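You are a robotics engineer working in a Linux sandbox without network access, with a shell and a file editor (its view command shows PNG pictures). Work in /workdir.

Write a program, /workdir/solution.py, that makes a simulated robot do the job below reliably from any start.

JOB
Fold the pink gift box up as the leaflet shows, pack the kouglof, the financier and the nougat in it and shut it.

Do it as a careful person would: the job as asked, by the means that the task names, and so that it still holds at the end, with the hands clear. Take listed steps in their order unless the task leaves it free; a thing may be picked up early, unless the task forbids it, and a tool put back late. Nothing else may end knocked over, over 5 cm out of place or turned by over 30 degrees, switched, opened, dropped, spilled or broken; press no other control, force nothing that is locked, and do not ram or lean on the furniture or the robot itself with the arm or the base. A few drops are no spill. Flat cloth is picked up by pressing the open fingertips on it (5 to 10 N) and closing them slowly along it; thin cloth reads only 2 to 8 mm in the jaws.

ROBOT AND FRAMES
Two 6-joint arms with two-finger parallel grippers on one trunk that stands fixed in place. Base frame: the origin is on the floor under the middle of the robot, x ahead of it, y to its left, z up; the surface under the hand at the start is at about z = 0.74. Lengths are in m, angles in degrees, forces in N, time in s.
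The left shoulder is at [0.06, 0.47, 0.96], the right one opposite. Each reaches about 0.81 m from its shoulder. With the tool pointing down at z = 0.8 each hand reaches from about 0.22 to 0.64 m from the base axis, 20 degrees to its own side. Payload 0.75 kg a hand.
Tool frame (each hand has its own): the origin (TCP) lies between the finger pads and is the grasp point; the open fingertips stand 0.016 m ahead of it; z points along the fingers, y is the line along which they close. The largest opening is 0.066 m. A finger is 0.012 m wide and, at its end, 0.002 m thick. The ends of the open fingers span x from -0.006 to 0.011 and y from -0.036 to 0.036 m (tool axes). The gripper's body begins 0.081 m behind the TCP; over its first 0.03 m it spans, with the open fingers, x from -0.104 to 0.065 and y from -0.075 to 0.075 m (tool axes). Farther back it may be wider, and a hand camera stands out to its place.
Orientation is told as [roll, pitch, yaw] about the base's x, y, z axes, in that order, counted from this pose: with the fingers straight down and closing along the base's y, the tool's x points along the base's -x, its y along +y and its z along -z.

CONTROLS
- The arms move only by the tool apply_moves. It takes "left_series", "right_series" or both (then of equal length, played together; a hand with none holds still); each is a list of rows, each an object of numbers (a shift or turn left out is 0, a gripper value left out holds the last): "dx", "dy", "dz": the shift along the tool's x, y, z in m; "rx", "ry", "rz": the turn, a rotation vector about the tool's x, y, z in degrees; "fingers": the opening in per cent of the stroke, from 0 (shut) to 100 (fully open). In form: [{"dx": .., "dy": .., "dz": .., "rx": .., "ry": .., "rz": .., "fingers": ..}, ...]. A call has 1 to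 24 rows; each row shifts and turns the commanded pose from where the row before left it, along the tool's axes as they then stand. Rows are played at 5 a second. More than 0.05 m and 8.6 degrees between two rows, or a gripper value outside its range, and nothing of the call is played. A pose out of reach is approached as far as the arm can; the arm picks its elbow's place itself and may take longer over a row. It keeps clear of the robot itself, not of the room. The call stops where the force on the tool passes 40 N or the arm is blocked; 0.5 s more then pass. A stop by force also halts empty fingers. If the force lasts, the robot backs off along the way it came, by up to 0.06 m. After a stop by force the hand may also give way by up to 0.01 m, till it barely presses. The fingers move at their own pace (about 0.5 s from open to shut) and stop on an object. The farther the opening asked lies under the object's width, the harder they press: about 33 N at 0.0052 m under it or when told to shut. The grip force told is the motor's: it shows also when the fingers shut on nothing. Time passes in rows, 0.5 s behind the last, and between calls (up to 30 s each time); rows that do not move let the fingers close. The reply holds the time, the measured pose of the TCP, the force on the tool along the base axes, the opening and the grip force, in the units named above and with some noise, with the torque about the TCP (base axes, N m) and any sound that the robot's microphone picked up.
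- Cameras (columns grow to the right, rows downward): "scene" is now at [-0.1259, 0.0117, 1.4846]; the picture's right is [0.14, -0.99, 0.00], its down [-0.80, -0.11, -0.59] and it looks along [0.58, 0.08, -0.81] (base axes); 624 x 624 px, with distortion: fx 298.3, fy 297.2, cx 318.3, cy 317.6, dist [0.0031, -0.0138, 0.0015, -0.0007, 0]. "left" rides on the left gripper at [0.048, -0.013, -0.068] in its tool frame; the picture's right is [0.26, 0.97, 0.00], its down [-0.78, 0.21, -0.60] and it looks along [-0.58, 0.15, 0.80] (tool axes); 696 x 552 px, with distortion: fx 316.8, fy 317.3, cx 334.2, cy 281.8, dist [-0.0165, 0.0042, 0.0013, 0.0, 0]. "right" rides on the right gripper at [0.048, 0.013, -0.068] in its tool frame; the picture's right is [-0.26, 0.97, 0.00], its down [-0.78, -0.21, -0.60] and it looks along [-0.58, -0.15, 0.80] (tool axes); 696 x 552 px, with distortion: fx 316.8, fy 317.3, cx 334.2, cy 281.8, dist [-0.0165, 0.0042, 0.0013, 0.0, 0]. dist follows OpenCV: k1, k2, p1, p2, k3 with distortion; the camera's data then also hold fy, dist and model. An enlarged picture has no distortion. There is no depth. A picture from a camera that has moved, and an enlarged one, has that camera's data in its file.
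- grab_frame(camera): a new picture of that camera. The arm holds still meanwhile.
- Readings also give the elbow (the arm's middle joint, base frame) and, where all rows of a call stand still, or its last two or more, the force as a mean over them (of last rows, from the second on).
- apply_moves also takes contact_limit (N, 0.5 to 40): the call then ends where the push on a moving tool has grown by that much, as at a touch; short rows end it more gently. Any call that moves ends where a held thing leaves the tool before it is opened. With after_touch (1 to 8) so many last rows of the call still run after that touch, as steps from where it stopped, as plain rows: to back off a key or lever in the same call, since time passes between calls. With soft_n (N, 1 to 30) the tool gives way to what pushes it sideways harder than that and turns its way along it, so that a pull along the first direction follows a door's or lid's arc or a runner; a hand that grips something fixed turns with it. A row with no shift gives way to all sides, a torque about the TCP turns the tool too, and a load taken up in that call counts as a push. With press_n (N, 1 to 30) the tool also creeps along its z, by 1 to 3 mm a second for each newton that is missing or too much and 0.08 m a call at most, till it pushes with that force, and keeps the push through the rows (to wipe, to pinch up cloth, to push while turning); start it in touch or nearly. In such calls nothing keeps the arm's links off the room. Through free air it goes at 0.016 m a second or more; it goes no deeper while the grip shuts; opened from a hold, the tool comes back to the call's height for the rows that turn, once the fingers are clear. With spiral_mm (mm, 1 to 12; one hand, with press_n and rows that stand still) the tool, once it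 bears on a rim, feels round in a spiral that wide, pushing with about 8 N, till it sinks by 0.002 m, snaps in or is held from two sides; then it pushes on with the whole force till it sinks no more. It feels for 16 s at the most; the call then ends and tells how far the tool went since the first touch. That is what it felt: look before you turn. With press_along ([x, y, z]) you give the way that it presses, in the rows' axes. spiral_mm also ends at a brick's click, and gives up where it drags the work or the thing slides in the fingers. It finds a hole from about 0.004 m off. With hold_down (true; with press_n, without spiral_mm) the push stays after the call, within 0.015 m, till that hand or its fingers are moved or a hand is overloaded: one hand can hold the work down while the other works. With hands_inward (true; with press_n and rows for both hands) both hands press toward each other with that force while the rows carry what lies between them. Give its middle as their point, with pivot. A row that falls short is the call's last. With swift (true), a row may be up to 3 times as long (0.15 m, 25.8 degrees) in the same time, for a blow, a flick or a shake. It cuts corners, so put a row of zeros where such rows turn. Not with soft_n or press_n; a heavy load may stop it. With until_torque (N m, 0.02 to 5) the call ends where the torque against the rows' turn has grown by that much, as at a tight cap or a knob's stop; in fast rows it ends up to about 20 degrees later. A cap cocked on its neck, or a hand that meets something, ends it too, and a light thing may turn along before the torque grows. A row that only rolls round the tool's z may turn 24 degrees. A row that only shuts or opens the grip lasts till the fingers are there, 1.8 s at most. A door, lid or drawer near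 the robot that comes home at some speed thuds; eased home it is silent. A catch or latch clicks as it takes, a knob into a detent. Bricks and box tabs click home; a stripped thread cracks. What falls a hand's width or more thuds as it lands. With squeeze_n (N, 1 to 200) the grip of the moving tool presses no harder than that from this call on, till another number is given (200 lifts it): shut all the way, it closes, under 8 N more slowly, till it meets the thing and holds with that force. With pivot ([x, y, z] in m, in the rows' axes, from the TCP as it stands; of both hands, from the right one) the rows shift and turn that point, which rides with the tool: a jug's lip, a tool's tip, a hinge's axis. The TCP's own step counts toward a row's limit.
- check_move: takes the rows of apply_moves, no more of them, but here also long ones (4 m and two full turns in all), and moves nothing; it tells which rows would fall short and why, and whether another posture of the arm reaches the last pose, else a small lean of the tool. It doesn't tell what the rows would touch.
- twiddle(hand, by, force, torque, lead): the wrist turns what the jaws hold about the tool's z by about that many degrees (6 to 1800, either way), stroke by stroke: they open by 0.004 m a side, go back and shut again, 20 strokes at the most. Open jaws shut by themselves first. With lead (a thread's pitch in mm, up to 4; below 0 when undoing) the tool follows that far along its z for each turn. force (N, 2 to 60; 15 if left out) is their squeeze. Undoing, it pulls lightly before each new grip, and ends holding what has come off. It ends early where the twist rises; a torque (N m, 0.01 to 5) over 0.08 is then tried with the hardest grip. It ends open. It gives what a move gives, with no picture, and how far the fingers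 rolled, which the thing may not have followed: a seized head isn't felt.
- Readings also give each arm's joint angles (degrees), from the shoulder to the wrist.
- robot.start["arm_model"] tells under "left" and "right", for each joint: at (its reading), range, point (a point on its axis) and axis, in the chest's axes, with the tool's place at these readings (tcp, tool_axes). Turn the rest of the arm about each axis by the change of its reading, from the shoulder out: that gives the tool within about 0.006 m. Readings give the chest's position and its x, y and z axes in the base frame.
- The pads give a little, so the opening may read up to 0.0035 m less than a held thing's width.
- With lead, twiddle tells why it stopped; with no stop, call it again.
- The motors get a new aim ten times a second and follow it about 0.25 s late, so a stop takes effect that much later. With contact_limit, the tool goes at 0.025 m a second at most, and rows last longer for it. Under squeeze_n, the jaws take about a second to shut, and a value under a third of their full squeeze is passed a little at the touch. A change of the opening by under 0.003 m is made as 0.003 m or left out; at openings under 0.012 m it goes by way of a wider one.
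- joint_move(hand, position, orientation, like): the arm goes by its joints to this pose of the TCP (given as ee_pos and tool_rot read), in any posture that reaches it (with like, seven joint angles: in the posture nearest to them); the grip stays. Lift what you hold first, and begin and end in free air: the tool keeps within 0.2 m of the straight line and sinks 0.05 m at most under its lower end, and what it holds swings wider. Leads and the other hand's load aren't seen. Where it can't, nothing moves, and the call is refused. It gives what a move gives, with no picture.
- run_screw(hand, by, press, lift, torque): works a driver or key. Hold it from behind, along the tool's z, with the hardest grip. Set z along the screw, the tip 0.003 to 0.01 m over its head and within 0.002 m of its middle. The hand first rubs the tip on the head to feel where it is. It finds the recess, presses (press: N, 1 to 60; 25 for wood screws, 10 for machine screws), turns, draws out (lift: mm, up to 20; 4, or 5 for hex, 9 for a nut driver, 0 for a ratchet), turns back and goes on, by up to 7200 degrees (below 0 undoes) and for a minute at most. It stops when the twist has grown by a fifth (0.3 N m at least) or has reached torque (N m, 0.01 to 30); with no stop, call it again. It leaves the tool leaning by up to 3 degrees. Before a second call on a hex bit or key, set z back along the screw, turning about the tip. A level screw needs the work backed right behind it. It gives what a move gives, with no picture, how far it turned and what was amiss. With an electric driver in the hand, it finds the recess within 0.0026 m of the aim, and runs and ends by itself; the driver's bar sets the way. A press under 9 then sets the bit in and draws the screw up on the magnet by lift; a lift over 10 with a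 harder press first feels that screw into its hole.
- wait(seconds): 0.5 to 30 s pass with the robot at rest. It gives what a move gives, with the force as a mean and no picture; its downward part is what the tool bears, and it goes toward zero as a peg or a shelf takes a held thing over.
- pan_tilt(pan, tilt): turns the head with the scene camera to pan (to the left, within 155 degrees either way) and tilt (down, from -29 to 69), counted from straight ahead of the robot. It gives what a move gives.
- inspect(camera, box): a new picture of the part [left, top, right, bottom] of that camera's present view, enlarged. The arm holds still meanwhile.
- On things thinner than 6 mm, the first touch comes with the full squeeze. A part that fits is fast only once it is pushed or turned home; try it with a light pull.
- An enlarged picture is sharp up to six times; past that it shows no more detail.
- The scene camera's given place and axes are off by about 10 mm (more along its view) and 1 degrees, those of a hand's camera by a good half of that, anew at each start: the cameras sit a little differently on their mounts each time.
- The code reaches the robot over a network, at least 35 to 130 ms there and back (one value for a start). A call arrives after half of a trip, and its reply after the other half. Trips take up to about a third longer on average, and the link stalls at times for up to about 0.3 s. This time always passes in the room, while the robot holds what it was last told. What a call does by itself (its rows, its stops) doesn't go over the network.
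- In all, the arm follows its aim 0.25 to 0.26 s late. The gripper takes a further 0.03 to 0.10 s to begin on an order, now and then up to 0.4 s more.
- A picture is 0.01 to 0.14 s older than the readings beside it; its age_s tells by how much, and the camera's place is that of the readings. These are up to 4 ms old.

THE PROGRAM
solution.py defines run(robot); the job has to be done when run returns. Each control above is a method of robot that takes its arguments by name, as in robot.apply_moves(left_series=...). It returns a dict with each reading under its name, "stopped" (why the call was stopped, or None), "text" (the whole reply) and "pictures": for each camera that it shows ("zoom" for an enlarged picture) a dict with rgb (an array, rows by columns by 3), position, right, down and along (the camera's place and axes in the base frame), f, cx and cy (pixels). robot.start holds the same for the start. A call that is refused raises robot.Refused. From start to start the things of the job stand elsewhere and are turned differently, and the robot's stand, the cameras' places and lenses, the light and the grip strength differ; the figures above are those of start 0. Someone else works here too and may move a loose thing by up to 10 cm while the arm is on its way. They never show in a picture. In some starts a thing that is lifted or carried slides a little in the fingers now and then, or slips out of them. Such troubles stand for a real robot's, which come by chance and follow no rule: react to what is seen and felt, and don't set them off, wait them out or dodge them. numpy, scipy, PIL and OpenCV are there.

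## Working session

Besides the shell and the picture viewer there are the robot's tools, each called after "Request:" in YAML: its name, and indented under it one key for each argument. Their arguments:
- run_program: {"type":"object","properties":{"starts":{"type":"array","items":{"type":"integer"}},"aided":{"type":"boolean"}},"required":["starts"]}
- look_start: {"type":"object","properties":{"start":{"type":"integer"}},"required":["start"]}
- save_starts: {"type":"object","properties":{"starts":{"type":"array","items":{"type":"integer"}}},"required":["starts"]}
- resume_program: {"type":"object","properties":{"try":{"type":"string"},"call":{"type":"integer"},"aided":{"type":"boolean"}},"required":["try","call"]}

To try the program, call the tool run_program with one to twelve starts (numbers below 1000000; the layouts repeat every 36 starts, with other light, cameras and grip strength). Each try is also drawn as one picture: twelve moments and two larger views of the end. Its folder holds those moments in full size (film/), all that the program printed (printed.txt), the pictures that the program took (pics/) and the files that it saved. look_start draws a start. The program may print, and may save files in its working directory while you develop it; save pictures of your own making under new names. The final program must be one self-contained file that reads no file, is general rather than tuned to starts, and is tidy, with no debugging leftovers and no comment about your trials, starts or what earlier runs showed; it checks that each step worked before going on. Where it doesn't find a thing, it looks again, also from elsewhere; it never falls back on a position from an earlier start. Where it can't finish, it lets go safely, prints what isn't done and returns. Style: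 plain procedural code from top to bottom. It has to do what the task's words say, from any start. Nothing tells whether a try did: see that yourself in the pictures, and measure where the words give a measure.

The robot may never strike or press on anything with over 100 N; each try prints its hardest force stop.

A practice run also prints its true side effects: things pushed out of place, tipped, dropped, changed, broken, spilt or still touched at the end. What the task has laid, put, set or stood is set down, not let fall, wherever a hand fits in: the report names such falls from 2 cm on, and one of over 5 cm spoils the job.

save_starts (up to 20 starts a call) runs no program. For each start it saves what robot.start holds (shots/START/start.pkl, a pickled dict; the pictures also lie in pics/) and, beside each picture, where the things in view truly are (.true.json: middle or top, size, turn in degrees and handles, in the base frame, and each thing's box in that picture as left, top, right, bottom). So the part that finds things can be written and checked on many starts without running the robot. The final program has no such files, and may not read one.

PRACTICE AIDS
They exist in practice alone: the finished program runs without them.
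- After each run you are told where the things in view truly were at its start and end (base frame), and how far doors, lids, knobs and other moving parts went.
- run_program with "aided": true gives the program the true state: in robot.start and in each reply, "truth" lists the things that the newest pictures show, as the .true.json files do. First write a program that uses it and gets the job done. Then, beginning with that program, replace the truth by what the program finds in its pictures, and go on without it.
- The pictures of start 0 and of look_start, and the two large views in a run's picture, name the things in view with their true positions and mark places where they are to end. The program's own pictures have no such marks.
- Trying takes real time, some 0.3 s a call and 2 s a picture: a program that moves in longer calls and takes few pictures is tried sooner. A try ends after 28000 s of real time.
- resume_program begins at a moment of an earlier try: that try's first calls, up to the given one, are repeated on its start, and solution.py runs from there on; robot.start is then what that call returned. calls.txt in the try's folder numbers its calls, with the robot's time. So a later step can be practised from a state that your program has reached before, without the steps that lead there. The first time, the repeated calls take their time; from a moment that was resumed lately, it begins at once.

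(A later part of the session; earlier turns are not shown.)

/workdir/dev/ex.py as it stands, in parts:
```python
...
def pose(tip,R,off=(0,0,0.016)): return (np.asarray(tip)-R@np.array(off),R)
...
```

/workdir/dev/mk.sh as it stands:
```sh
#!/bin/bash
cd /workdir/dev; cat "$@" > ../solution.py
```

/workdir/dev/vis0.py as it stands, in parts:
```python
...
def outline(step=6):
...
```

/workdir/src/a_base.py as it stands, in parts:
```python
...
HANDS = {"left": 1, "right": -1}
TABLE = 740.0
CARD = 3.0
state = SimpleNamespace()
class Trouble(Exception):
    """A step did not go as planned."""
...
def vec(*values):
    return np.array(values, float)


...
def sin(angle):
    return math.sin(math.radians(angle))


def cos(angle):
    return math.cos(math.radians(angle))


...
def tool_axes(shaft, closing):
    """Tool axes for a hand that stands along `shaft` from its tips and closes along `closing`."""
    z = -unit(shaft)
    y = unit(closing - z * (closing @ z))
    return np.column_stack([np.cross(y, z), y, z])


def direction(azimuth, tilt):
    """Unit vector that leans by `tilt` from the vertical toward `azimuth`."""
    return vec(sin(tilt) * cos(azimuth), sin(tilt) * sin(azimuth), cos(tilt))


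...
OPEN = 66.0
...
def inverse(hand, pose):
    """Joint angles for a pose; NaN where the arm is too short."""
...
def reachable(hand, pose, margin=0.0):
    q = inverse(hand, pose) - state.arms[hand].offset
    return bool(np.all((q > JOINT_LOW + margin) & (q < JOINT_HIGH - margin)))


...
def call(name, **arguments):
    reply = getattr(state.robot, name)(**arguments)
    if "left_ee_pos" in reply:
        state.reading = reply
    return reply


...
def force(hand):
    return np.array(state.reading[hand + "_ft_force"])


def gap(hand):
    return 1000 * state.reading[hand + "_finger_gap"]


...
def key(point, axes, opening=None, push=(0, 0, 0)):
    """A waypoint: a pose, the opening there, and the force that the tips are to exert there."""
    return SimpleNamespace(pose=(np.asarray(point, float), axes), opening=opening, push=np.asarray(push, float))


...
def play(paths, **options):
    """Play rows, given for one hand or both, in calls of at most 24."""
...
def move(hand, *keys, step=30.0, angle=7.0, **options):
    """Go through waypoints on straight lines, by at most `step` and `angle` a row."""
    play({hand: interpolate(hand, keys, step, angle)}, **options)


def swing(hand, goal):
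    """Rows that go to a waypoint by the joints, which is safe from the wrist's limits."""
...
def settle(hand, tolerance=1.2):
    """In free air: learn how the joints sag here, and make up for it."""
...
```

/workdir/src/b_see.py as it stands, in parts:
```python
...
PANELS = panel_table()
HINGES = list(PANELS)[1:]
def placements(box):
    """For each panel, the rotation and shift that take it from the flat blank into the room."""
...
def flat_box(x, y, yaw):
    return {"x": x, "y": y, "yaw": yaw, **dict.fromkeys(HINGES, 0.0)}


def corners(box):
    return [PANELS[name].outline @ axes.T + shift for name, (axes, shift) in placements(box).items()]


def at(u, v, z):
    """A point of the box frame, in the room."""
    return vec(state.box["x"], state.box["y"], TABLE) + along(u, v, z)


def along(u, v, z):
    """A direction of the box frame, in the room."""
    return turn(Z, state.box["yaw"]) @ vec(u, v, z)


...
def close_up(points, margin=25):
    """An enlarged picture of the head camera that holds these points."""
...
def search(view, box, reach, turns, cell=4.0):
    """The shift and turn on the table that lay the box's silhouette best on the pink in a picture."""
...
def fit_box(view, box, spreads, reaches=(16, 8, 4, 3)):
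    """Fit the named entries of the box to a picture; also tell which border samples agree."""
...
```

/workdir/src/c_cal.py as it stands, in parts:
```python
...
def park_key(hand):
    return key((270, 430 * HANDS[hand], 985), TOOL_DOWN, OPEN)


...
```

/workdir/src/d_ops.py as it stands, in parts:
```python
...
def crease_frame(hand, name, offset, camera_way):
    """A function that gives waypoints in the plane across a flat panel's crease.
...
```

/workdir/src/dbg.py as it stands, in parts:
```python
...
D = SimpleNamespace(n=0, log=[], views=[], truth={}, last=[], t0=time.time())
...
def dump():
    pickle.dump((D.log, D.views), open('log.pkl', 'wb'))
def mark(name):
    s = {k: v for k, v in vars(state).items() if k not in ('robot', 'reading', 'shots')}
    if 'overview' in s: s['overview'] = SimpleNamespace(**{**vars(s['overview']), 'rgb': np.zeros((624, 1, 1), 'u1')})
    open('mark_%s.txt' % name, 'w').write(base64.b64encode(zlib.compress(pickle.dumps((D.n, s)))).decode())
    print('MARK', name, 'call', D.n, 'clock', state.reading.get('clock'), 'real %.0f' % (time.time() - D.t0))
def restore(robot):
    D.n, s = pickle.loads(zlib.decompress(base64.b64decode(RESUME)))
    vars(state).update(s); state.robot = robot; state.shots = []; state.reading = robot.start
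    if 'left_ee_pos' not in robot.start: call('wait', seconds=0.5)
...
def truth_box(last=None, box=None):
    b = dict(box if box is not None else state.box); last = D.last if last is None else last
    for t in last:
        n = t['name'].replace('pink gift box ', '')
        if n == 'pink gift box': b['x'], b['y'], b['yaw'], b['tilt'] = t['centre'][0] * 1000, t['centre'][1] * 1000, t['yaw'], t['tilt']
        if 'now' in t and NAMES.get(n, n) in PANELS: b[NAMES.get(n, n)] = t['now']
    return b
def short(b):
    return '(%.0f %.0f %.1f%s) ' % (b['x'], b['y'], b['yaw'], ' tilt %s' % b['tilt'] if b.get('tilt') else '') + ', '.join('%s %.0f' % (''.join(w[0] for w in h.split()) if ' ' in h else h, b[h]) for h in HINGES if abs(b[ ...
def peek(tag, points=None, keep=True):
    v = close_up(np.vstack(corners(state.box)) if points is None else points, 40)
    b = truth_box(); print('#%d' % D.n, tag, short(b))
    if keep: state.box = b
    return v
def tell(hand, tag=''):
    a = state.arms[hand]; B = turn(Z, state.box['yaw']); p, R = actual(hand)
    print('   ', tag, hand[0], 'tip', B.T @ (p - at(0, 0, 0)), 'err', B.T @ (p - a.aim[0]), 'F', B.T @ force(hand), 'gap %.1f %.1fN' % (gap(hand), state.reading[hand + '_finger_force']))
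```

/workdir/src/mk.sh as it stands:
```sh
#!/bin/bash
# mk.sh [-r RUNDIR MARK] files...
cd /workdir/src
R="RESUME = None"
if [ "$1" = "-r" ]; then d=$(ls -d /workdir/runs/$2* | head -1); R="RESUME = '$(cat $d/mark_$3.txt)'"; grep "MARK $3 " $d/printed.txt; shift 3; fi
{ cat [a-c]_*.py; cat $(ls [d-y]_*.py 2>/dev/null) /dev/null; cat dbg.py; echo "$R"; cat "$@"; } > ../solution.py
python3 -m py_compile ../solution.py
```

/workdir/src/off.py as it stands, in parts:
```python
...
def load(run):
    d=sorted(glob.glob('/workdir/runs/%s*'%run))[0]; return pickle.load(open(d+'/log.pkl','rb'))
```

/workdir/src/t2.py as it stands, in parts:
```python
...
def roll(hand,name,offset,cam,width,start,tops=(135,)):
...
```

View /tmp/r.png

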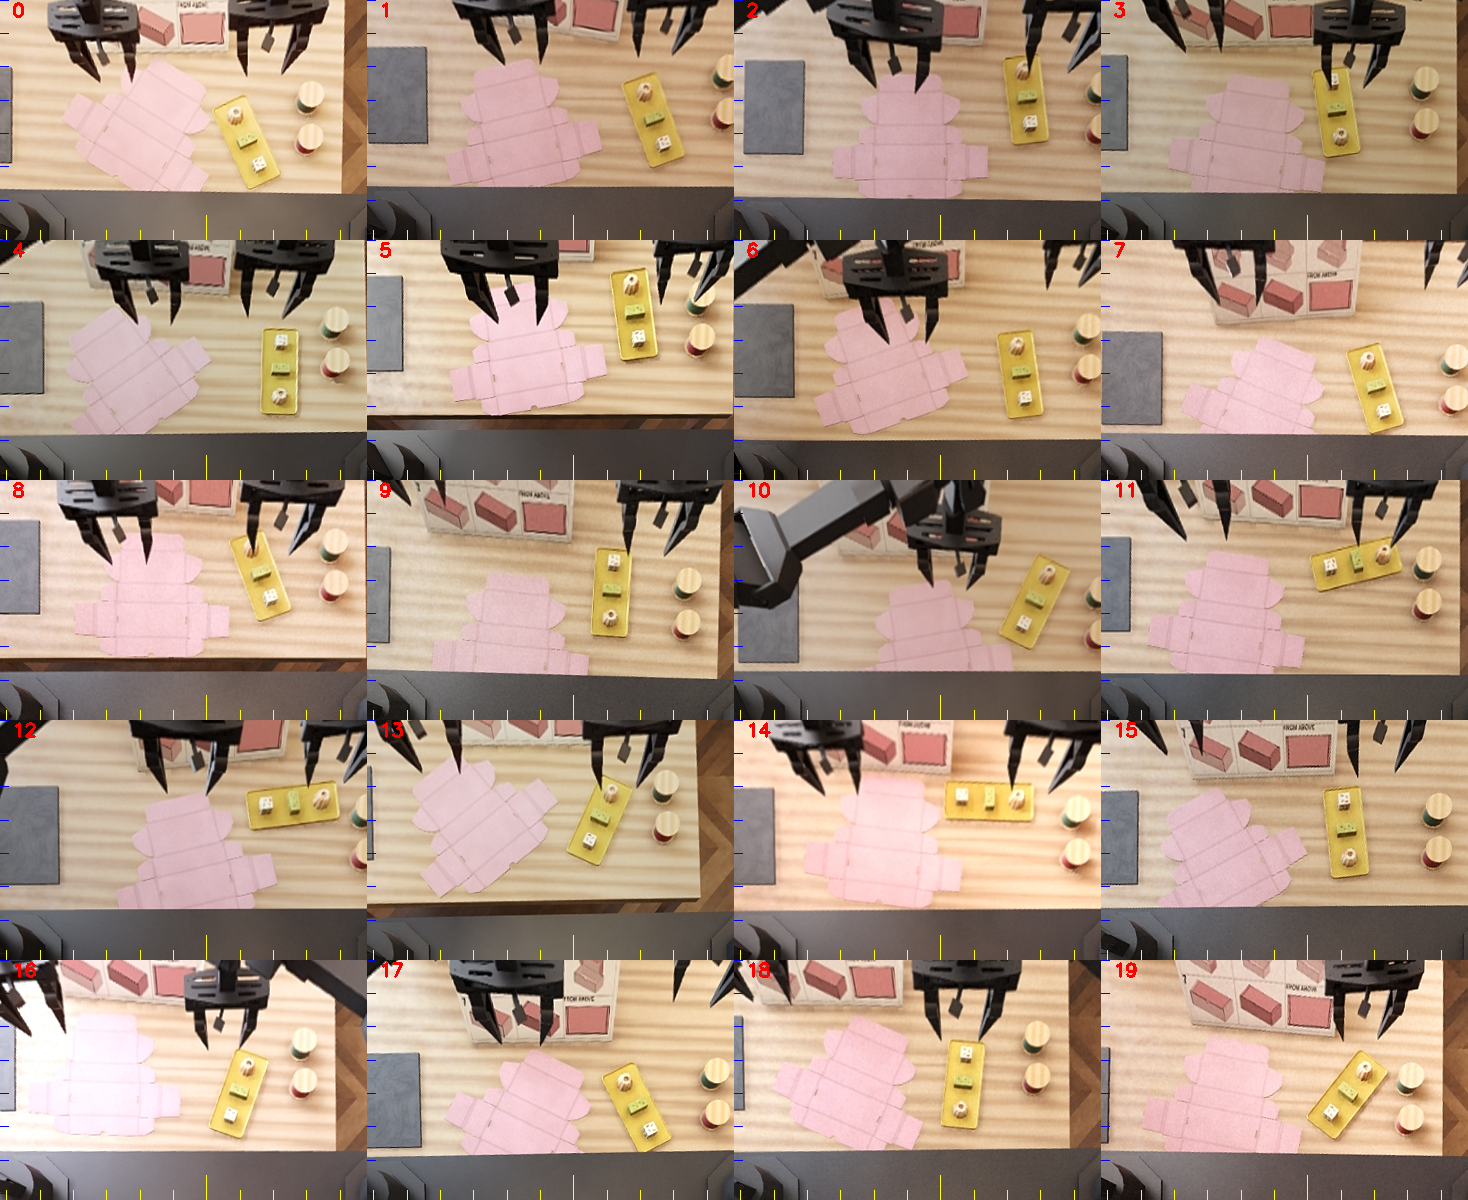

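```bash
cd /workdir/src; cat > chk.py <<'EOF'
# offline: reach and clearance
exec(open('/workdir/src/a_base.py').read()); exec(open('/workdir/src/b_see.py').read())
np.set_printoptions(linewidth=200, suppress=True, precision=0)
state.arms={h:SimpleNamespace(offset=np.zeros(6)) for h in HANDS}
def block(x,y,d,n=9):
    g=[np.linspace(a,b,max(2,int(abs(b-a)/n)+1)) for a,b in(x,y,d)]
    P=np.array(list(itertools.product(*g))); s=np.any([(P[:,i]==g[i][0])|(P[:,i]==g[i][-1]) for i in range(3)],0)
    return P[s]*(1,1,-1)
def parts(opening):
    F=[]
    for d in np.arange(0,98,4.):
        hw=6.25+21.75*min(d,71)/71; t=2+min(d,71)*0.4
        F+=[(x-3.5*min(d,71)/71,opening/2+y,-d) for x in np.linspace(-hw,hw,5) for y in(0,t)]
    F=np.array(F); tip=F[:,2]>-50
    return {'fing':np.r_[F[~tip],F[~tip]*(1,-1,1)],'tips':np.r_[F[tip],F[tip]*(1,-1,1)],'rail':block((-34,27),(-75,75),(97,116)),'brkt':block((-108,-34),(-21,21),(112,151)),
            'cam':block((40,62),(-23,23),(74,100)),'body':block((-35,35),(-35,35),(116,250),14)}
def cloud(k): return {n:k.pose[0]+P@k.pose[1].T for n,P in parts(OPEN if k.opening is None else k.opening).items()}
def to_panel(P,box,name,placed):
    A,s=placed[name]; L=(P-s)@A; O=PANELS[name].outline[:,:2]; a,b=O,np.roll(O,-1,0); e=b-a
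    t=np.clip(np.einsum('pij,ij->pi',L[:,None,:2]-a,e)/(e*e).sum(1),0,1); d=np.linalg.norm(L[:,None,:2]-a-t[...,None]*e,axis=2).min(1)
    ins=(((a[:,1]>L[:,1:2])!=(b[:,1]>L[:,1:2]))&(L[:,:1]<a[:,0]+(L[:,1:2]-a[:,1])*e[:,0]/(e[:,1]+1e-9))).sum(1)%2
    return (np.hypot(d*(1-ins),L[:,2]-1.5)-1.5).min()
def check(hand,k,box,skip=(),other=None,lim=12,leaf=565):
    C=cloud(k); pl=placements(box); out=[]
    for n,P in C.items():
        c={'table':P[:,2].min()-TABLE,'plat':np.maximum(P[:,0]-170,P[:,2]-833).min(),'leaf':np.maximum(leaf-P[:,0],P[:,2]-1005).min()}
        if n=='tips': del c['table']
        for name in PANELS:
            if name not in skip and (n!='tips' or abs(pl[name][0][2,2])<0.98): c[name]=to_panel(P,box,name,pl)
        if other is not None: c['hand']=min(np.linalg.norm(P[::3,None]-Q[::3],axis=2).min() for Q in cloud(other).values())
        out+=['%s-%s %.0f'%(n,o,v) for o,v in c.items() if v<lim]
    q=inverse(hand,k.pose)
    return '%s %s %s'%('ok ' if reachable(hand,k.pose,3) else 'NO ',q,', '.join(out))
def panel_key(box,name,u,v,heading,flip,opening=0,push=(0,0,0)):
    axes,shift=placements(box)[name]
    return key(shift+axes@vec(u,v,CARD/2),tool_axes(axes@direction(heading,90),flip*axes[:,2]),opening,push)
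EOF
cat > o3.py <<'EOF'
exec(open('chk.py').read()); exec(open('d_ops.py').read())
for P in((377,146,-91),(280,240,-110),(330,230,-60)):
  state.box=b=flat_box(*P); print(P)
  for cam in(Y,-Y):
    w=crease_frame('left','back',-121,cam)
    for e in(88,115,140): print(' scoop',cam[1],e,check('left',w(-7,3,e,55,-1),{**b,'back':e-85},('back','left back ear')))
  for flip in(1,-1):
    for a in(45,90,138):
        B={**b,'back':a}; k=panel_key(B,'back',-120,51.5+28,90+38,flip); print(' back',flip,a,'camz %.1f'%k.pose[1][2,0],check('left',k,B,('back','left back ear')))
  for flip in(1,-1):
    for a in(45,90,138):
        B={**b,'back':76,'front':a}; k=panel_key(B,'front',-120,-51.5-28,-90-38,flip); print(' front',flip,a,'camz %.1f'%k.pose[1][2,0],check('left',k,B,('front','left front ear')))
EOF
python3 o3.py; python3 -c "
import pickle;m=pickle.load(open('/workdir/shots/8/start.pkl','rb'))['arm_model']['left'];print([j['range'] for j in m['joints']] if 'joints' in m else m)"
```

```text
(377, 146, -91)
 scoop 1.0 88 ok  [ 28.  37.  96.   1.  49. -64.] 
 scoop 1.0 115 ok  [ 35.  28. 118. -47.  19. -14.] tips-left wing 10
 scoop 1.0 140 ok  [  43.   31.  131. -123.   38.   70.] tips-left wing 9
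 scoop -1.0 88 ok  [ 27.  37.  96.   1.  48. 115.] 
 scoop -1.0 115 ok  [ 34.  27. 119. -47.  18. 166.] tips-left wing 10
 scoop -1.0 140 ok  [  42.   30.  132. -125.   38. -109.] tips-left wing 9
 back 1 45 camz 0.4 ok  [ 8. 57. 72. 43. 91. 97.] fing-left wing -0, tips-left wing 5, rail-table 8, rail-leaf -16, rail-left wing 11, cam-left wing 3, body-leaf -67
 back 1 90 camz 0.6 ok  [ 11.  32. 114.  59.  45.  52.] fing-left wing -0, tips-left wing 5, rail-left wing 11, cam-left wing 3
 back 1 138 camz 0.4 ok  [ 16.  35. 142. 148.  55. -59.] fing-left wing -0, tips-left wing 5, rail-table 2, rail-left wing 11, rail-left inner 9, cam-left wing 3
 back -1 45 camz -0.4 ok  [  9.  58.  71.  43.  91. -82.] fing-left wing -1, tips-left wing -0, rail-table 11, rail-leaf -19, rail-left wing 6, brkt-leaf -32, brkt-flap 10, brkt-left wing 11, body-leaf -67
 back -1 90 camz -0.6 ok  [  11.   31.  113.   59.   45. -126.] fing-left wing -1, tips-left wing -0, rail-left wing 6, brkt-flap 10, brkt-left wing 11
 back -1 138 camz -0.4 ok  [ 18.  34. 143. 149.  55. 121.] fing-left wing -1, tips-left wing -0, rail-table 5, rail-left wing 6, brkt-flap 10, brkt-left wing 11
 front 1 45 camz -0.4 NO  [ 29.  34. 160. 162.  69. 117.] rail-table 11, rail-plat 6, body-plat 10
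 front 1 90 camz -0.6 ok  [  15.   21.  136.   75.   38. -143.] 
 front 1 138 camz -0.4 ok  [ 10.  46. 100.  45.  80. -91.] rail-table 5, rail-left back ear 11, brkt-lid 5, brkt-left wing -1
 front -1 45 camz 0.4 ok  [ 26.  35. 159. 160.  70. -64.] rail-table 8, rail-plat 9, body-plat 10
 front -1 90 camz 0.6 ok  [ 14.  22. 136.  75.  38.  35.] 
 front -1 138 camz 0.4 ok  [ 10.  46. 101.  45.  80.  88.] rail-table 2, rail-left back ear 12, rail-left inner 9, cam-left wing -0
(280, 240, -110)
 scoop 1.0 88 ok  [ 24.  27. 117.   0.  38. -86.] 
 scoop 1.0 115 NO  [  25.   18.  139. -137.    3.   52.] tips-left wing 10
 scoop 1.0 140 NO  [  27.   26.  154. -173.   50.   90.] tips-left wing 9
 scoop -1.0 88 ok  [ 23.  27. 117.   0.  38.  92.] 
 scoop -1.0 115 NO  [  24.   18.  140. -148.    3. -119.] tips-left wing 10
 scoop -1.0 140 NO  [  25.   26.  154. -175.   51.  -90.] tips-left wing 9
 back 1 45 camz 0.4 ok  [ 6. 53. 82. 28. 95. 82.] fing-left wing -0, tips-left wing 5, rail-table 8, rail-left wing 11, cam-left wing 3, body-leaf -35
 back 1 90 camz 0.6 ok  [  1.  29. 119.  45.  55.  37.] fing-left wing -0, tips-left wing 5, rail-left wing 11, cam-left wing 3
 back 1 138 camz 0.4 ok  [-11.  35. 145. 102.  58. -60.] fing-left wing -0, tips-left wing 5, rail-table 2, rail-left wing 11, rail-left inner 9, cam-left wing 3
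 back -1 45 camz -0.4 ok  [  7.  53.  81.  29.  96. -97.] fing-left wing -1, tips-left wing -0, rail-table 11, rail-left wing 6, brkt-flap 10, brkt-left wing 11, body-leaf -35
 back -1 90 camz -0.6 ok  [   2.   28.  120.   45.   55. -142.] fing-left wing -1, tips-left wing -0, rail-left wing 6, brkt-flap 10, brkt-left wing 11
 back -1 138 camz -0.4 ok  [-10.  34. 146. 103.  58. 119.] fing-left wing -1, tips-left wing -0, rail-table 5, rail-left wing 6, brkt-flap 10, brkt-left wing 11
 front 1 45 camz -0.4 ok  [-30.  35. 160.  92.  55. 104.] rail-table 11, rail-plat -25, brkt-plat -1, body-plat -4
 front 1 90 camz -0.6 ok  [  -5.   19.  141.   47.   49. -156.] 
 front 1 138 camz -0.4 ok  [   4.   43.  107.   26.   84. -104.] rail-table 5, rail-left back ear 11, brkt-lid 5, brkt-left wing -1
 front -1 45 camz 0.4 ok  [-30.  35. 159.  91.  55. -75.] rail-table 8, rail-plat -20, cam-plat -5, body-plat -4
 front -1 90 camz 0.6 ok  [ -6.  20. 140.  47.  49.  23.] 
 front -1 138 camz 0.4 ok  [  3.  44. 107.  25.  84.  75.] rail-table 2, rail-left back ear 12, rail-left inner 9, cam-left wing -0
(330, 230, -60)
 scoop 1.0 88 ok  [ 19.  19. 133.   3.  29. -43.] 
 scoop 1.0 115 ok  [ 38.  16. 144. -68.  25.  41.] tips-left wing 10
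 scoop 1.0 140 ok  [ 57.  27. 146. -87.  50.  81.] tips-left wing 9, body-plat 10
 scoop -1.0 88 ok  [ 18.  19. 134.   3.  29. 136.] 
 scoop -1.0 115 ok  [  37.   15.  145.  -70.   25. -137.] tips-left wing 10
 scoop -1.0 140 ok  [ 57.  27. 148. -88.  50. -98.] tips-left wing 9, brkt-plat 0, body-plat 10
 back 1 45 camz 0.4 ok  [-14.  36. 126.  55.  65.  76.] fing-left wing -0, tips-left wing 5, rail-table 8, rail-left wing 11, cam-left wing 3
 back 1 90 camz 0.6 ok  [ -2.  15. 155. 106.  34.  15.] fing-left wing -0, tips-left wing 5, rail-left wing 11, cam-left wing 3
 back 1 138 camz 0.4 ok  [  47.   48.  167. -154.   89.  -44.] fing-left wing -0, tips-left wing 5, rail-table 2, rail-plat -11, rail-left wing 11, rail-left inner 9, brkt-plat -9, cam-left wing 3, body-plat -25
 back -1 45 camz -0.4 ok  [ -13.   36.  125.   56.   65. -103.] fing-left wing -1, tips-left wing -0, rail-table 11, rail-left wing 6, brkt-flap 10, brkt-left wing 11
 back -1 90 camz -0.6 ok  [  -1.   14.  155.  105.   34. -162.] fing-left wing -1, tips-left wing -0, rail-left wing 6, brkt-flap 10, brkt-left wing 11
 back -1 138 camz -0.4 ok  [  50.   45.  167. -152.   86.  136.] fing-left wing -1, tips-left wing -0, rail-table 5, rail-plat -11, rail-left wing 6, brkt-plat 0, brkt-flap 10, brkt-left wing 11, body-plat -25
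 front 1 45 camz -0.4 ok  [ 100.   37.  164. -110.   61.  145.] fing-plat -53, tips-plat -13, rail-table 11, rail-plat -82, brkt-plat -9, cam-plat -56, body-plat -47
 front 1 90 camz -0.6 NO  [ 26.  12. 170. 147.  39. 179.] fing-plat -8, rail-plat -4, cam-plat -20, body-plat 6
 front 1 138 camz -0.4 ok  [  -6.   34.  144.   69.   59. -116.] rail-table 5, rail-left back ear 11, brkt-lid 5, brkt-left wing -1
 front -1 45 camz 0.4 ok  [ 101.   39.  164. -111.   62.  -32.] fing-plat -54, tips-plat -13, rail-table 8, rail-plat -85, brkt-plat -66, cam-plat -29, body-plat -47
 front -1 90 camz 0.6 NO  [ 24.  14. 170. 148.  42.  -4.] fing-plat -10, rail-plat -8, brkt-plat -40, body-plat 6
 front -1 138 camz 0.4 ok  [ -7.  35. 144.  69.  59.  62.] rail-table 2, rail-left back ear 12, rail-left inner 9, brkt-plat -2, cam-left wing -0
{'at': [51.15, 13.28, 0.0, 83.16, -0.02, 84.86, 50.89], 'range': [[-175.0, 175.0], [-104.0, 70.0], [0.0, 0.0], [2.0, 178.0], [-175.0, 175.0], [-105.0, 126.0], [-175.0, 175.0]], 'point': [[0.06, 0.47, -0.048], [0.06, 0.47, 0.0], [0.06, 0.47, 0.0], [0.1396, 0.3712, 0.2783], [0.2643, 0.2164, 0.2559], [0.3266, 0.1391, 0.2447], [0.3251, 0.1409, 0.14]], 'axis': [[0.0, 0.0, -1.0], [0.7788, 0.6273, 0.0], [0.0, 0.0, 0.0], [0.7788, 0.6273, 0.0], [-0.6234, 0.7739, 0.1121], [0.7788, 0.6273, 0.0003], [0.0139, -0.0178, 0.9997]], 'slides': [False, False, False, False, False, False, False], 'tcp': [0.3239, 0.1426, 0.045], 'tool_axes': [[-0.9999, 0.0036, 0.0132], [0.0039, 0.9998, 0.0177], [-0.0131, 0.0178, -0.9998]]}
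```

```bash
cd /workdir/src; mv d_ops.py ../dev/d_ops_old.py; cat > d_ops.py <<'EOF'


# ---------------------------------------------------------------- touching the box

TIP_HALF_WIDTH = 6.25


def look(**spreads):
    """Find the box again, and the angles of the named hinges."""
    spreads = {"x": 15, "y": 15, "yaw": 5, **{k.replace("_", " "): v for k, v in spreads.items()}}
    view = close_up(np.vstack(corners(state.box)), 60)
    t = truth_box()
    state.box.update({h: t[h] for h in HINGES})
    guess, quality = search(view, state.box, 40, range(-12, 13, 2))
    state.box, agreed = fit_box(view, guess, spreads)
    print('#%d' % D.n, 'seen (%.0f %.0f %.1f)' % (state.box['x'], state.box['y'], state.box['yaw']), 'q %.2f %d' % (quality, len(agreed)), '| true', short(t))


def stance(azimuth, tilt, camera):
    """Tool axes in the box frame: the shaft leans by `tilt` toward `azimuth`, and the camera is on the side of `camera`."""
    shaft = along(*direction(azimuth, tilt))
    return tool_axes(shaft, np.cross(-shaft, along(*camera)))


def backed(goal, length=0, height=0):
    """The waypoint drawn back along the tool and lifted."""
    return key(goal.pose[0] - goal.pose[1][:, 2] * length + Z * height, goal.pose[1], goal.opening)


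def here(hand):
    arm = state.arms[hand]
    return key(*arm.aim, arm.opening)


def arrive(hand, goal, length=0, height=90):
    play({hand: swing(hand, backed(goal, length, height))})
    move(hand, goal, step=20)
    settle(hand)


def press(hand, point, axes, newtons, length=30, height=50):
    """Set the shut fingertips on a point and lean on it."""
    spot = point + Z * TIP_HALF_WIDTH * abs(axes[2, 0])
    arrive(hand, key(spot + Z * 8, axes, 0), length, height)
    idle = force(hand)[2]
    for _ in range(4):
        move(hand, key(spot, axes, 0, -Z * (newtons - 2)), step=4)
        missing = newtons - (force(hand)[2] - idle)
        if abs(missing) < 0.25 * newtons:
            return
        spot = spot - Z * np.clip(missing / 4, -4, 4)
    raise Trouble("the %s hand finds no hold" % hand)


def let_go(hand, length=30, height=60):
    move(hand, backed(here(hand), 0, 6), step=4)
    move(hand, backed(here(hand), length, height))


def drag(hand, shift):
    """Slide the box along under the pressing fingertips."""
    arm = state.arms[hand]
    move(hand, key(arm.aim[0] + shift, arm.aim[1], 0, arm.push), step=12)
    state.box["x"] += shift[0]
    state.box["y"] += shift[1]


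def crease_frame(name, offset, camera):
    """A function that gives waypoints in the plane across the crease between the floor and a wall.

    It takes a point (outward, up) from the crease, the elevation of the hand's shaft
    over the outward direction, and which tip is there: -1 inner, 1 outer, 0 both.
    """
    panel = PANELS[name]
    outward = along(*panel.outward)
    origin = at(*(panel.hinge[:2] + np.abs(panel.outward[1::-1]) * offset), CARD / 2)
    sign = np.sign(tool_axes(Z, outward)[:, 0] @ along(*camera))

    def waypoint(place, elevation, opening, tip=0, push=(0, 0), width=None):
        shaft = outward * cos(elevation) + Z * sin(elevation)
        across = outward * sin(elevation) - Z * cos(elevation)
        point = origin + outward * place[0] + Z * place[1] - across * tip * (width or opening) / 2
        return key(point, tool_axes(shaft, sign * across), opening, outward * push[0] + Z * push[1])

    return waypoint


def polar(radius, angle):
    return radius * vec(cos(angle), sin(angle))
EOF
cat > t4.py <<'EOF'
def hook(hand,w,hinge,width,e=80,top=32):
    edge=hinge+width
    arrive(hand,w((edge+7,6),e,OPEN,1)); f0=force(hand)
    move(hand,w((edge+7,-1.5),e,OPEN,1),w((edge+7,-1.5),e,OPEN,1,(0,-1)),step=3); tell(hand,'down')
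    move(hand,*[w((edge+7,-1.5),e,OPEN-34,1,(0,-1),OPEN)]*5,squeeze_n=11); tell(hand,'squeezed')
    g=gap(hand); out=edge+7-(OPEN-g)/2
    move(hand,*[w(vec(out-width,-1.5)+polar(width,a),e,g-10,1,(0,0),g) for a in np.arange(3,top,3.5)]); tell(hand,'lifted'); peek('',[w((edge,0),e,0).pose[0]],False)
def run(robot):
    try:
        restore(robot)
        press('left',at(-30,0,CARD),stance(180,15,(1,0,0)),9); tell('left','pressed')
        drag('left',vec(25,-20,0)); tell('left','dragged'); let_go('left'); play({'left':swing('left',park_key('left'))}); look()
        press('right',at(60,25,CARD),stance(0,45,(1,0,0)),18); tell('right','hold'); mark('h1')
        w=crease_frame('front',-30,(1,0,0)); e=80
        hook('left',w,0,57.3)
        P=[w((0,0),e,0).pose[0]]
        def path(a):
            depth=np.interp(a,(30,70),(1.5,15))
            tip=polar(57.3,a)-polar(depth,e) if a<e else polar(57.3-depth,a)
            return w(tip+polar(1.5,a-90),e,OPEN,1,polar(np.interp(a,(30,140),(3,8)),a+90))
        for lo,hi in((36,70),(70,110),(110,132),(132,144),(144,152)):
            move('left',*[path(a) for a in np.arange(lo,hi+1,4)],squeeze_n=200); tell('left',hi); peek('',P,False)
        for k in range(2):
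            move('left',*[path(a) for a in np.arange(148,80,-8)],w((25,60),e,OPEN,1)); peek('released',P,False)
            if k==0:
                move('left',*[path(a) for a in np.arange(80,153,8)]); call('wait',seconds=15); tell('left'); peek('again',P,False)
        let_go('left'); look(); mark('front')
    except Trouble as e: print('TROUBLE',e)
    finally: dump()
EOF
./mk.sh -r 020 cal t4.py
```

```text
MARK cal call 44 clock 82.2 real 104
```

Request:
resume_program:
  try: "020_start8"
  call: 44
  aided: true

```text
start 8: the program ran to its end; ended at 166 s after 46 calls; force stops 0; side effects: wj parcel is still touched; picture: runs/023_start8/film.png
truly, at the start (base frame, m): pink gift box middle [0.377, 0.146, 0.741], turned -91.0 degrees; kouglof middle [0.586, -0.151, 0.755], turned 110.0 degrees; pink gift box inside top [0.381, 0.146, 0.743], turned -91.0 degrees; financier middle [0.51, -0.178, 0.753], turned 110.0 degrees; nougat middle [0.435, -0.205, 0.754], turned 110.0 degrees; pink gift box front wall middle [0.297, 0.148, 0.741], turned to 0.0 degrees (shut 90.0, open 0.0); pink gift box right front ear middle [0.295, 0.021, 0.741], turned to -0.0 degrees (shut 90.0, open 0.0); pink gift box back wall middle [0.458, 0.145, 0.741], turned to -0.0 degrees (shut 90.0, open 0.0); pink gift box left front ear middle [0.3, 0.275, 0.741], turned to -0.0 degrees (shut 90.0, open 0.0); pink gift box right outer wall middle [0.374, 0.009, 0.741], turned to -0.0 degrees (shut 90.0, open 0.0); pink gift box right inner wall middle [0.373, -0.055, 0.741], turned to 0.0 degrees (shut 90.0, open 0.0); pink gift box left outer wall middle [0.38, 0.284, 0.741], turned to -0.0 degrees (shut 90.0, open 0.0); pink gift box right wall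 top middle [0.374, -0.023, 0.741], turned to -0.0 degrees (shut 90.0, open 0.0); pink gift box right back ear middle [0.454, 0.018, 0.741], turned to 0.0 degrees (shut 90.0, open 0.0); pink gift box left wall top middle [0.38, 0.316, 0.741], turned to -0.0 degrees (shut 90.0, open 0.0); pink gift box left back ear middle [0.458, 0.272, 0.741], turned to 0.0 degrees (shut 90.0, open 0.0)
truly, at the end (base frame, m): pink gift box middle [0.405, 0.13, 0.741], turned -94.0 degrees; pink gift box inside top [0.409, 0.13, 0.743], turned -94.0 degrees; financier middle [0.51, -0.178, 0.753], turned 110.0 degrees; nougat middle [0.435, -0.205, 0.754], turned 110.0 degrees; pink gift box right outer wall middle [0.395, -0.007, 0.742], turned to 0.1 degrees (shut 90.0, open 0.0); pink gift box right back ear middle [0.475, -0.002, 0.742], turned to 0.0 degrees (shut 90.0, open 0.0); pink gift box back wall middle [0.485, 0.125, 0.741], turned to 0.0 degrees (shut 90.0, open 0.0); pink gift box right wall top middle [0.393, -0.039, 0.742], turned to -0.0 degrees (shut 90.0, open 0.0); pink gift box right front ear middle [0.317, 0.009, 0.742], turned to 0.0 degrees (shut 90.0, open 0.0); pink gift box front wall middle [0.325, 0.136, 0.742], turned to 0.2 degrees (shut 90.0, open 0.0); pink gift box right inner wall middle [0.39, -0.071, 0.742], turned to -0.0 degrees (shut 90.0, open 0.0); pink gift box right lid wing middle [0.556, 0.001, 0.742], turned to 0.0 degrees (shut 90.0, open 0.0); pink gift box lid middle [0.564, 0.119, 0.741], turned to -0.0 degrees (shut 90.0, open 0.0); pink gift box left front ear middle [0.335, 0.263, 0.742], turned to 0.0 degrees (shut 90.0, open 0.0); pink gift box left back ear middle [0.492, 0.252, 0.742], turned to 0.0 degrees (shut 90.0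, open 0.0); pink gift box left outer wall middle [0.414, 0.267, 0.742], turned to -0.0 degrees (shut 90.0, open 0.0)
truly, parts that move: pink gift box front wall turns from 90 (shut) to 0 (open) degrees: 0 at the start, 0 to 0.2 on the way, 0.2 at the end; pink gift box right front ear turns from 90 (shut) to 0 (open) degrees: -0 at the start, -0 to -0 on the way, 0 at the end; pink gift box back wall turns from 90 (shut) to 0 (open) degrees: -0 at the start, -0 to -0 on the way, 0 at the end; pink gift box left front ear turns from 90 (shut) to 0 (open) degrees: -0 at the start, -0 to -0 on the way, 0 at the end; pink gift box right outer wall turns from 90 (shut) to 0 (open) degrees: -0 at the start, -0 to 0.1 on the way, 0.1 at the end; pink gift box right inner wall turns from 90 (shut) to 0 (open) degrees: 0 at the start, 0 to 0 on the way, -0 at the end; pink gift box left outer wall turns from 90 (shut) to 0 (open) degrees: -0 at the start, -0 to -0 on the way, -0 at the end; pink gift box right wall top turns from 90 (shut) to 0 (open) degrees: -0 at the start, -0 to -0 on the way, -0 at the end
    pressed l tip [-31.1  -1.8   4.7] err [-1.1 -1.8  0.1] F [-1.4 -0.4  7.6] gap 0.0 20.7N
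    dragged l tip [-32.4  -1.9   4.7] err [-2.4 -1.9  0.1] F [-3.5 -5.1  8. ] gap 0.0 20.3N
#55 seen (406 132 -91.0) q 0.96 297 | true (399 130 -91.0) 
    hold r tip [63.1 22.9  6.2] err [ 3.1 -2.1 -1.3] F [ 5.5 -2.3 19.1] gap 0.0 20.0N
MARK h1 call 61 clock 113.0 real 32
    down l tip [-28.4 -82.1   7.1] err [1.6 1.2 1.4] F [-0.1 -0.3  1.4] gap 65.9 0.1N
    squeezed l tip [-27.3 -88.    5.5] err [ 2.7 -4.7 -0.2] F [-0.4 -4.2  5.9] gap 32.3 1.5N
    lifted l tip [-26.6 -74.9  32.7] err [ 3.4 -0.1  0.4] F [ 0.7 -1.7 -1.7] gap 22.8 0.0N
#70  (405 130 -94.0) 
    70 l tip [-27.2 -29.4  52.4] err [2.8 9.9 6.7] F [-1.9 -1.8  1.6] gap 65.9 0.2N
#72  (405 130 -94.0) 
    110 l tip [-30.8   4.3  51.6] err [-0.8 10.3  4.1] F [-3.2 -3.4  0.8] gap 65.9 0.1N
#74  (405 130 -94.0) 
    132 l tip [-32.3  14.5  41.6] err [-2.3  7.5  1. ] F [-2.8 -2.9 -0.5] gap 65.9 0.1N
#76  (405 130 -94.0) 
    144 l tip [-32.   19.   31.2] err [-2.   4.7 -2.1] F [-2.1 -2.4  1. ] gap 65.9 0.1N
#78  (405 130 -94.0) 
    152 l tip [-31.6  20.   25.1] err [-1.6  2.4 -3.4] F [-2.3 -2.8  0.6] gap 65.9 0.1N
#80  (405 130 -94.0) 
#82 released (405 130 -94.0) 
     l tip [-31.8  22.5  25.1] err [-1.8  4.9 -3.3] F [-0.6 -1.2  1.5] gap 65.9 0.0N
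#85 again (405 130 -94.0) 
#87 released (405 130 -94.0) 
#90 seen (412 133 -93.6) q 0.72 206 | true (405 130 -94.0) 
MARK front call 90 clock 165.5 real 126
```

```bash
cd /workdir/src; cat > t4.py <<'EOF'
def touch_table(hand,w,out,e):
    arrive(hand,w((out,5),e,OPEN,1)); idle=force(hand)[2]
    for z in np.arange(-2,-9,-1.2):
        move(hand,w((out,z),e,OPEN,1),step=3)
        if force(hand)[2]-idle>2: return z
    raise Trouble('no table')
def hook(hand,w,hinge,width,e=80,top=32):
    edge=hinge+width
    z=touch_table(hand,w,edge+6,e); tell(hand,'down %.1f'%z)
    move(hand,w((edge,z),e,OPEN,1,(-7,0)),step=3); tell(hand,'pushed')
    move(hand,*[w(vec(hinge,-1.5)+polar(width,a),e,OPEN,1,(-np.interp(a,(0,10,30),(6,5,3)),0)) for a in np.arange(0,top,3.5)]); tell(hand,'lifted'); peek('',[w((edge,0),e,0).pose[0]],False)
def run(robot):
    try:
        restore(robot); look()
        w=crease_frame('front',-20,(1,0,0)); e=80
        hook('left',w,0,57.3)
        P=[w((0,0),e,0).pose[0]]
        if truth_box()['front']<10: return
        def path(a):
            depth=np.interp(a,(30,70),(1.5,15))
            tip=polar(57.3,a)-polar(depth,e) if a<e else polar(57.3-depth,a)
            return w(tip+polar(1.5,a-90),e,OPEN,1,polar(np.interp(a,(30,140),(2.5,8)),a+90))
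        for lo,hi in((36,70),(70,110),(110,132),(132,144),(144,152)):
            move('left',*[path(a) for a in np.arange(lo,hi+1,4)]); tell('left',hi); peek('',P,False)
        for k in range(2):
            move('left',*[path(a) for a in np.arange(148,80,-8)],w((25,60),e,OPEN,1)); peek('released',P,False)
            if k==0:
                move('left',*[path(a) for a in np.arange(80,153,8)]); call('wait',seconds=15); tell('left'); peek('again',P,False)
        let_go('left'); look(); mark('front')
    except Trouble as e: print('TROUBLE',e)
    finally: dump()
EOF
./mk.sh -r 023 h1 t4.py; head -5 ../runs/023_start8/calls.txt; sed -n 58,64p ../runs/023_start8/calls.txt | cut -c1-150
```

```text
MARK h1 call 61 clock 113.0 real 32
1 2.6 s apply_moves
2 3.8 s pan_tilt
3 3.9 s grab_frame
4 4.4 s inspect
5 10.1 s apply_moves
58 109.6 s apply_moves
59 110.6 s apply_moves
60 111.6 s apply_moves
61 113.0 s apply_moves
62 116.5 s apply_moves
63 118.1 s apply_moves
64 119.1 s apply_moves
```

Request:
resume_program:
  try: "023_start8"
  call: 61
  aided: true

```text
start 8: the program ran to its end; ended at 126 s after 10 calls; force stops 0; side effects: wj parcel is still touched; picture: runs/024_start8/film.png
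truly, at the start (base frame, m): pink gift box middle [0.377, 0.146, 0.741], turned -91.0 degrees; kouglof middle [0.586, -0.151, 0.755], turned 110.0 degrees; pink gift box inside top [0.381, 0.146, 0.743], turned -91.0 degrees; financier middle [0.51, -0.178, 0.753], turned 110.0 degrees; nougat middle [0.435, -0.205, 0.754], turned 110.0 degrees; pink gift box front wall middle [0.297, 0.148, 0.741], turned to 0.0 degrees (shut 90.0, open 0.0); pink gift box right front ear middle [0.295, 0.021, 0.741], turned to -0.0 degrees (shut 90.0, open 0.0); pink gift box back wall middle [0.458, 0.145, 0.741], turned to -0.0 degrees (shut 90.0, open 0.0); pink gift box left front ear middle [0.3, 0.275, 0.741], turned to -0.0 degrees (shut 90.0, open 0.0); pink gift box right outer wall middle [0.374, 0.009, 0.741], turned to -0.0 degrees (shut 90.0, open 0.0); pink gift box right inner wall middle [0.373, -0.055, 0.741], turned to 0.0 degrees (shut 90.0, open 0.0); pink gift box left outer wall middle [0.38, 0.284, 0.741], turned to -0.0 degrees (shut 90.0, open 0.0); pink gift box right wall top middle [0.374, -0.023, 0.741], turned to -0.0 degrees (shut 90.0, open 0.0); pink gift box right back ear middle [0.454, 0.018, 0.741], turned to 0.0 degrees (shut 90.0, open 0.0); pink gift box left wall top middle [0.38, 0.316, 0.741], turned to -0.0 degrees (shut 90.0, open 0.0); pink gift box left back ear middle [0.458, 0.272, 0.741], turned to 0.0 degrees (shut 90.0, open 0.0)
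truly, at the end (base frame, m): pink gift box middle [0.4, 0.13, 0.741], turned -92.0 degrees; pink gift box inside top [0.404, 0.13, 0.743], turned -92.0 degrees; financier middle [0.51, -0.178, 0.753], turned 110.0 degrees; nougat middle [0.435, -0.205, 0.754], turned 110.0 degrees; pink gift box front wall middle [0.32, 0.133, 0.742], turned to -0.0 degrees (shut 90.0, open 0.0); pink gift box right outer wall middle [0.395, -0.007, 0.742], turned to 0.0 degrees (shut 90.0, open 0.0); pink gift box right back ear middle [0.474, -0.001, 0.742], turned to 0.0 degrees (shut 90.0, open 0.0); pink gift box back wall middle [0.481, 0.127, 0.742], turned to 0.0 degrees (shut 90.0, open 0.0); pink gift box right wall top middle [0.393, -0.04, 0.742], turned to -0.0 degrees (shut 90.0, open 0.0); pink gift box right front ear middle [0.316, 0.006, 0.742], turned to 0.0 degrees (shut 90.0, open 0.0); pink gift box left front ear middle [0.327, 0.261, 0.742], turned to 0.0 degrees (shut 90.0, open 0.0); pink gift box right inner wall middle [0.392, -0.071, 0.742], turned to -0.0 degrees (shut 90.0, open 0.0); pink gift box left outer wall middle [0.406, 0.267, 0.742], turned to 0.0 degrees (shut 90.0, open 0.0); pink gift box lid middle [0.56, 0.123, 0.742], turned to -0.0 degrees (shut 90.0, open 0.0); pink gift box left wall top middle [0.407, 0.3, 0.742], turned to 0.0 degrees (shut 90.0, open 0.0); pink gift box left inner wall middle [0.409, 0.331, 0.742], turned to 0.0 degrees (shut 90.0, open 0.0)
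truly, parts that move: pink gift box front wall turns from 90 (shut) to 0 (open) degrees: 0 at the start, 0 to 0 on the way, -0 at the end; pink gift box right front ear turns from 90 (shut) to 0 (open) degrees: -0 at the start, -0 to -0 on the way, 0 at the end; pink gift box back wall turns from 90 (shut) to 0 (open) degrees: -0 at the start, -0 to -0 on the way, 0 at the end; pink gift box left front ear turns from 90 (shut) to 0 (open) degrees: -0 at the start, -0 to -0 on the way, 0 at the end; pink gift box right outer wall turns from 90 (shut) to 0 (open) degrees: -0 at the start, -0 to -0 on the way, 0 at the end; pink gift box right inner wall turns from 90 (shut) to 0 (open) degrees: 0 at the start, 0 to 0 on the way, -0 at the end; pink gift box left outer wall turns from 90 (shut) to 0 (open) degrees: -0 at the start, -0 to -0 on the way, 0 at the end; pink gift box right wall top turns from 90 (shut) to 0 (open) degrees: -0 at the start, -0 to -0 on the way, -0 at the end
#62 seen (406 133 -91.0) q 0.82 253 | true (399 130 -91.0) 
    down -2.0 l tip [-17.5 -80.8   7.9] err [2.5 1.5 2.7] F [-2.1 -0.9  1.3] gap 65.9 0.0N
    pushed l tip [-19.9 -61.8  11.3] err [ 0.1 14.5  6.1] F [-2.  -1.3  1.3] gap 65.9 0.0N
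    lifted l tip [-18.1 -63.1  37.5] err [1.9 4.8 1.8] F [ 0.3 -1.5 -2.9] gap 65.9 0.0N
#71  (400 130 -92.0)
```

```bash
cd /workdir/src; python3 - <<'EOF'
s=open('t4.py').read()
a=s.index('def touch_table'); b=s.index('def run')
s='''def hook(hand,w,hinge,width,e=80,top=32,down=4,push=7):
    edge=hinge+width
    arrive(hand,w((edge+6,5),e,OPEN,1))
    move(hand,w((edge+6,-1.5),e,OPEN,1,(0,-down)),step=3); tell(hand,'down')
    move(hand,w((edge,-1.5),e,OPEN,1,(-push-down*0.7,-down)),step=3); tell(hand,'pushed')
    move(hand,w((edge,-1.5),e,OPEN,1,(-push,0)),*[w(vec(hinge,-1.5)+polar(width,a),e,OPEN,1,(-np.interp(a,(0,10,30),(push,push-1,3)),0)) for a in np.arange(0,top,3.5)]); tell(hand,'lifted'); peek('',[w((edge,0),e,0).pose[0]],False)
'''+s[b:]
s=s.replace('''        hook('left',w,0,57.3)
''','''        for down,push in((4,5),(6,7),(8,9)):
            hook('left',w,0,57.3,e,32,down,push)
            if truth_box()['front']>10: break
            let_go('left'); look(); w=crease_frame('front',-20,(1,0,0))
''')
open('t4.py','w').write(s)
EOF
./mk.sh -r 023 h1 t4.py
```

```text
MARK h1 call 61 clock 113.0 real 32
```

Request:
resume_program:
  try: "023_start8"
  call: 61
  aided: true

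```text
start 8: the program ran to its end; ended at 152 s after 33 calls; force stops 0; side effects: wj parcel is still touched; picture: runs/025_start8/film.png
truly, at the start (base frame, m): pink gift box middle [0.377, 0.146, 0.741], turned -91.0 degrees; kouglof middle [0.586, -0.151, 0.755], turned 110.0 degrees; pink gift box inside top [0.381, 0.146, 0.743], turned -91.0 degrees; financier middle [0.51, -0.178, 0.753], turned 110.0 degrees; nougat middle [0.435, -0.205, 0.754], turned 110.0 degrees; pink gift box front wall middle [0.297, 0.148, 0.741], turned to 0.0 degrees (shut 90.0, open 0.0); pink gift box right front ear middle [0.295, 0.021, 0.741], turned to -0.0 degrees (shut 90.0, open 0.0); pink gift box back wall middle [0.458, 0.145, 0.741], turned to -0.0 degrees (shut 90.0, open 0.0); pink gift box left front ear middle [0.3, 0.275, 0.741], turned to -0.0 degrees (shut 90.0, open 0.0); pink gift box right outer wall middle [0.374, 0.009, 0.741], turned to -0.0 degrees (shut 90.0, open 0.0); pink gift box right inner wall middle [0.373, -0.055, 0.741], turned to 0.0 degrees (shut 90.0, open 0.0); pink gift box left outer wall middle [0.38, 0.284, 0.741], turned to -0.0 degrees (shut 90.0, open 0.0); pink gift box right wall top middle [0.374, -0.023, 0.741], turned to -0.0 degrees (shut 90.0, open 0.0); pink gift box right back ear middle [0.454, 0.018, 0.741], turned to 0.0 degrees (shut 90.0, open 0.0); pink gift box left wall top middle [0.38, 0.316, 0.741], turned to -0.0 degrees (shut 90.0, open 0.0); pink gift box left back ear middle [0.458, 0.272, 0.741], turned to 0.0 degrees (shut 90.0, open 0.0)
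truly, at the end (base frame, m): pink gift box middle [0.406, 0.13, 0.741], turned -94.0 degrees; pink gift box inside top [0.41, 0.129, 0.743], turned -94.0 degrees; financier middle [0.51, -0.178, 0.753], turned 110.0 degrees; nougat middle [0.435, -0.205, 0.754], turned 110.0 degrees; pink gift box right outer wall middle [0.396, -0.007, 0.742], turned to 0.1 degrees (shut 90.0, open 0.0); pink gift box right back ear middle [0.476, -0.003, 0.742], turned to 0.0 degrees (shut 90.0, open 0.0); pink gift box back wall middle [0.486, 0.124, 0.742], turned to 0.0 degrees (shut 90.0, open 0.0); pink gift box right wall top middle [0.394, -0.04, 0.742], turned to -0.0 degrees (shut 90.0, open 0.0); pink gift box right front ear middle [0.318, 0.008, 0.742], turned to 0.0 degrees (shut 90.0, open 0.0); pink gift box front wall middle [0.325, 0.135, 0.742], turned to 0.6 degrees (shut 90.0, open 0.0); pink gift box right inner wall middle [0.392, -0.071, 0.742], turned to -0.0 degrees (shut 90.0, open 0.0); pink gift box right lid wing middle [0.557, 0.001, 0.742], turned to 0.0 degrees (shut 90.0, open 0.0); pink gift box lid middle [0.565, 0.119, 0.742], turned to -0.0 degrees (shut 90.0, open 0.0); pink gift box left front ear middle [0.335, 0.262, 0.742], turned to 0.0 degrees (shut 90.0, open 0.0); pink gift box left outer wall middle [0.415, 0.267, 0.742], turned to 0.0 degrees (shut 90.0, open 0.0); pink gift box left back ear middle [0.493, 0.251, 0.742], turned to 0.0 degrees (shut 90.0, open 0.0)
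truly, parts that move: pink gift box front wall turns from 90 (shut) to 0 (open) degrees: 0 at the start, 0 to 1.2 on the way, 0.6 at the end; pink gift box right front ear turns from 90 (shut) to 0 (open) degrees: -0 at the start, -0 to -0 on the way, 0 at the end; pink gift box back wall turns from 90 (shut) to 0 (open) degrees: -0 at the start, -0 to -0 on the way, 0 at the end; pink gift box left front ear turns from 90 (shut) to 0 (open) degrees: -0 at the start, -0 to -0 on the way, 0 at the end; pink gift box right outer wall turns from 90 (shut) to 0 (open) degrees: -0 at the start, -0 to 0.1 on the way, 0.1 at the end; pink gift box right inner wall turns from 90 (shut) to 0 (open) degrees: 0 at the start, 0 to 0 on the way, -0 at the end; pink gift box left outer wall turns from 90 (shut) to 0 (open) degrees: -0 at the start, -0 to -0 on the way, 0 at the end; pink gift box right wall top turns from 90 (shut) to 0 (open) degrees: -0 at the start, -0 to -0 on the way, -0 at the end
#62 seen (406 133 -91.0) q 0.82 252 | true (399 130 -91.0) 
    down l tip [-20.8 -83.7   5.5] err [-0.8 -1.4 -0.3] F [-2.5 -0.2 12.9] gap 65.7 0.0N
    pushed l tip [-18.3 -78.3   5.6] err [ 1.7 -2.  -0.1] F [ -4.2 -12.   10. ] gap 65.9 0.6N
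    lifted l tip [-19.6 -64.8  34.2] err [ 0.4  3.  -1.4] F [ 0.  -0.1 -2.2] gap 65.9 0.0N
#69  (399 130 -91.0) 
#72 seen (406 133 -91.0) q 0.67 208 | true (399 130 -91.0) 
    down l tip [-21.  -82.8   5.7] err [-1.  -0.5  0. ] F [-0.7 -1.3  7.8] gap 65.9 0.0N
    pushed l tip [-20.1 -74.3   6. ] err [-0.1  2.   0.3] F [ -6.2 -14.    9. ] gap 65.9 0.5N
    lifted l tip [-20.  -62.2  36.7] err [-0.   5.6  1. ] F [-0.7 -0.3 -1.7] gap 65.9 0.0N
#81  (402 130 -93.0) 
#84 seen (410 133 -92.3) q 0.67 207 | true (402 130 -93.0) 
    down l tip [-22.7 -84.    5.8] err [-2.7 -1.7  0.1] F [-1.2 -1.6 13.1] gap 65.7 0.1N
    pushed l tip [-19.8 -76.5   6.1] err [ 0.2 -0.2  0.4] F [ -7.6 -19.8  20. ] gap 65.9 0.1N
    lifted l tip [-20.1 -66.1  34.2] err [-0.1  1.7 -1.5] F [-0.2 -0.6 -2.8] gap 65.9 0.0N
#91  (406 130 -94.0) 
#94 seen (413 133 -93.5) q 0.67 206 | true (406 130 -94.0)
```

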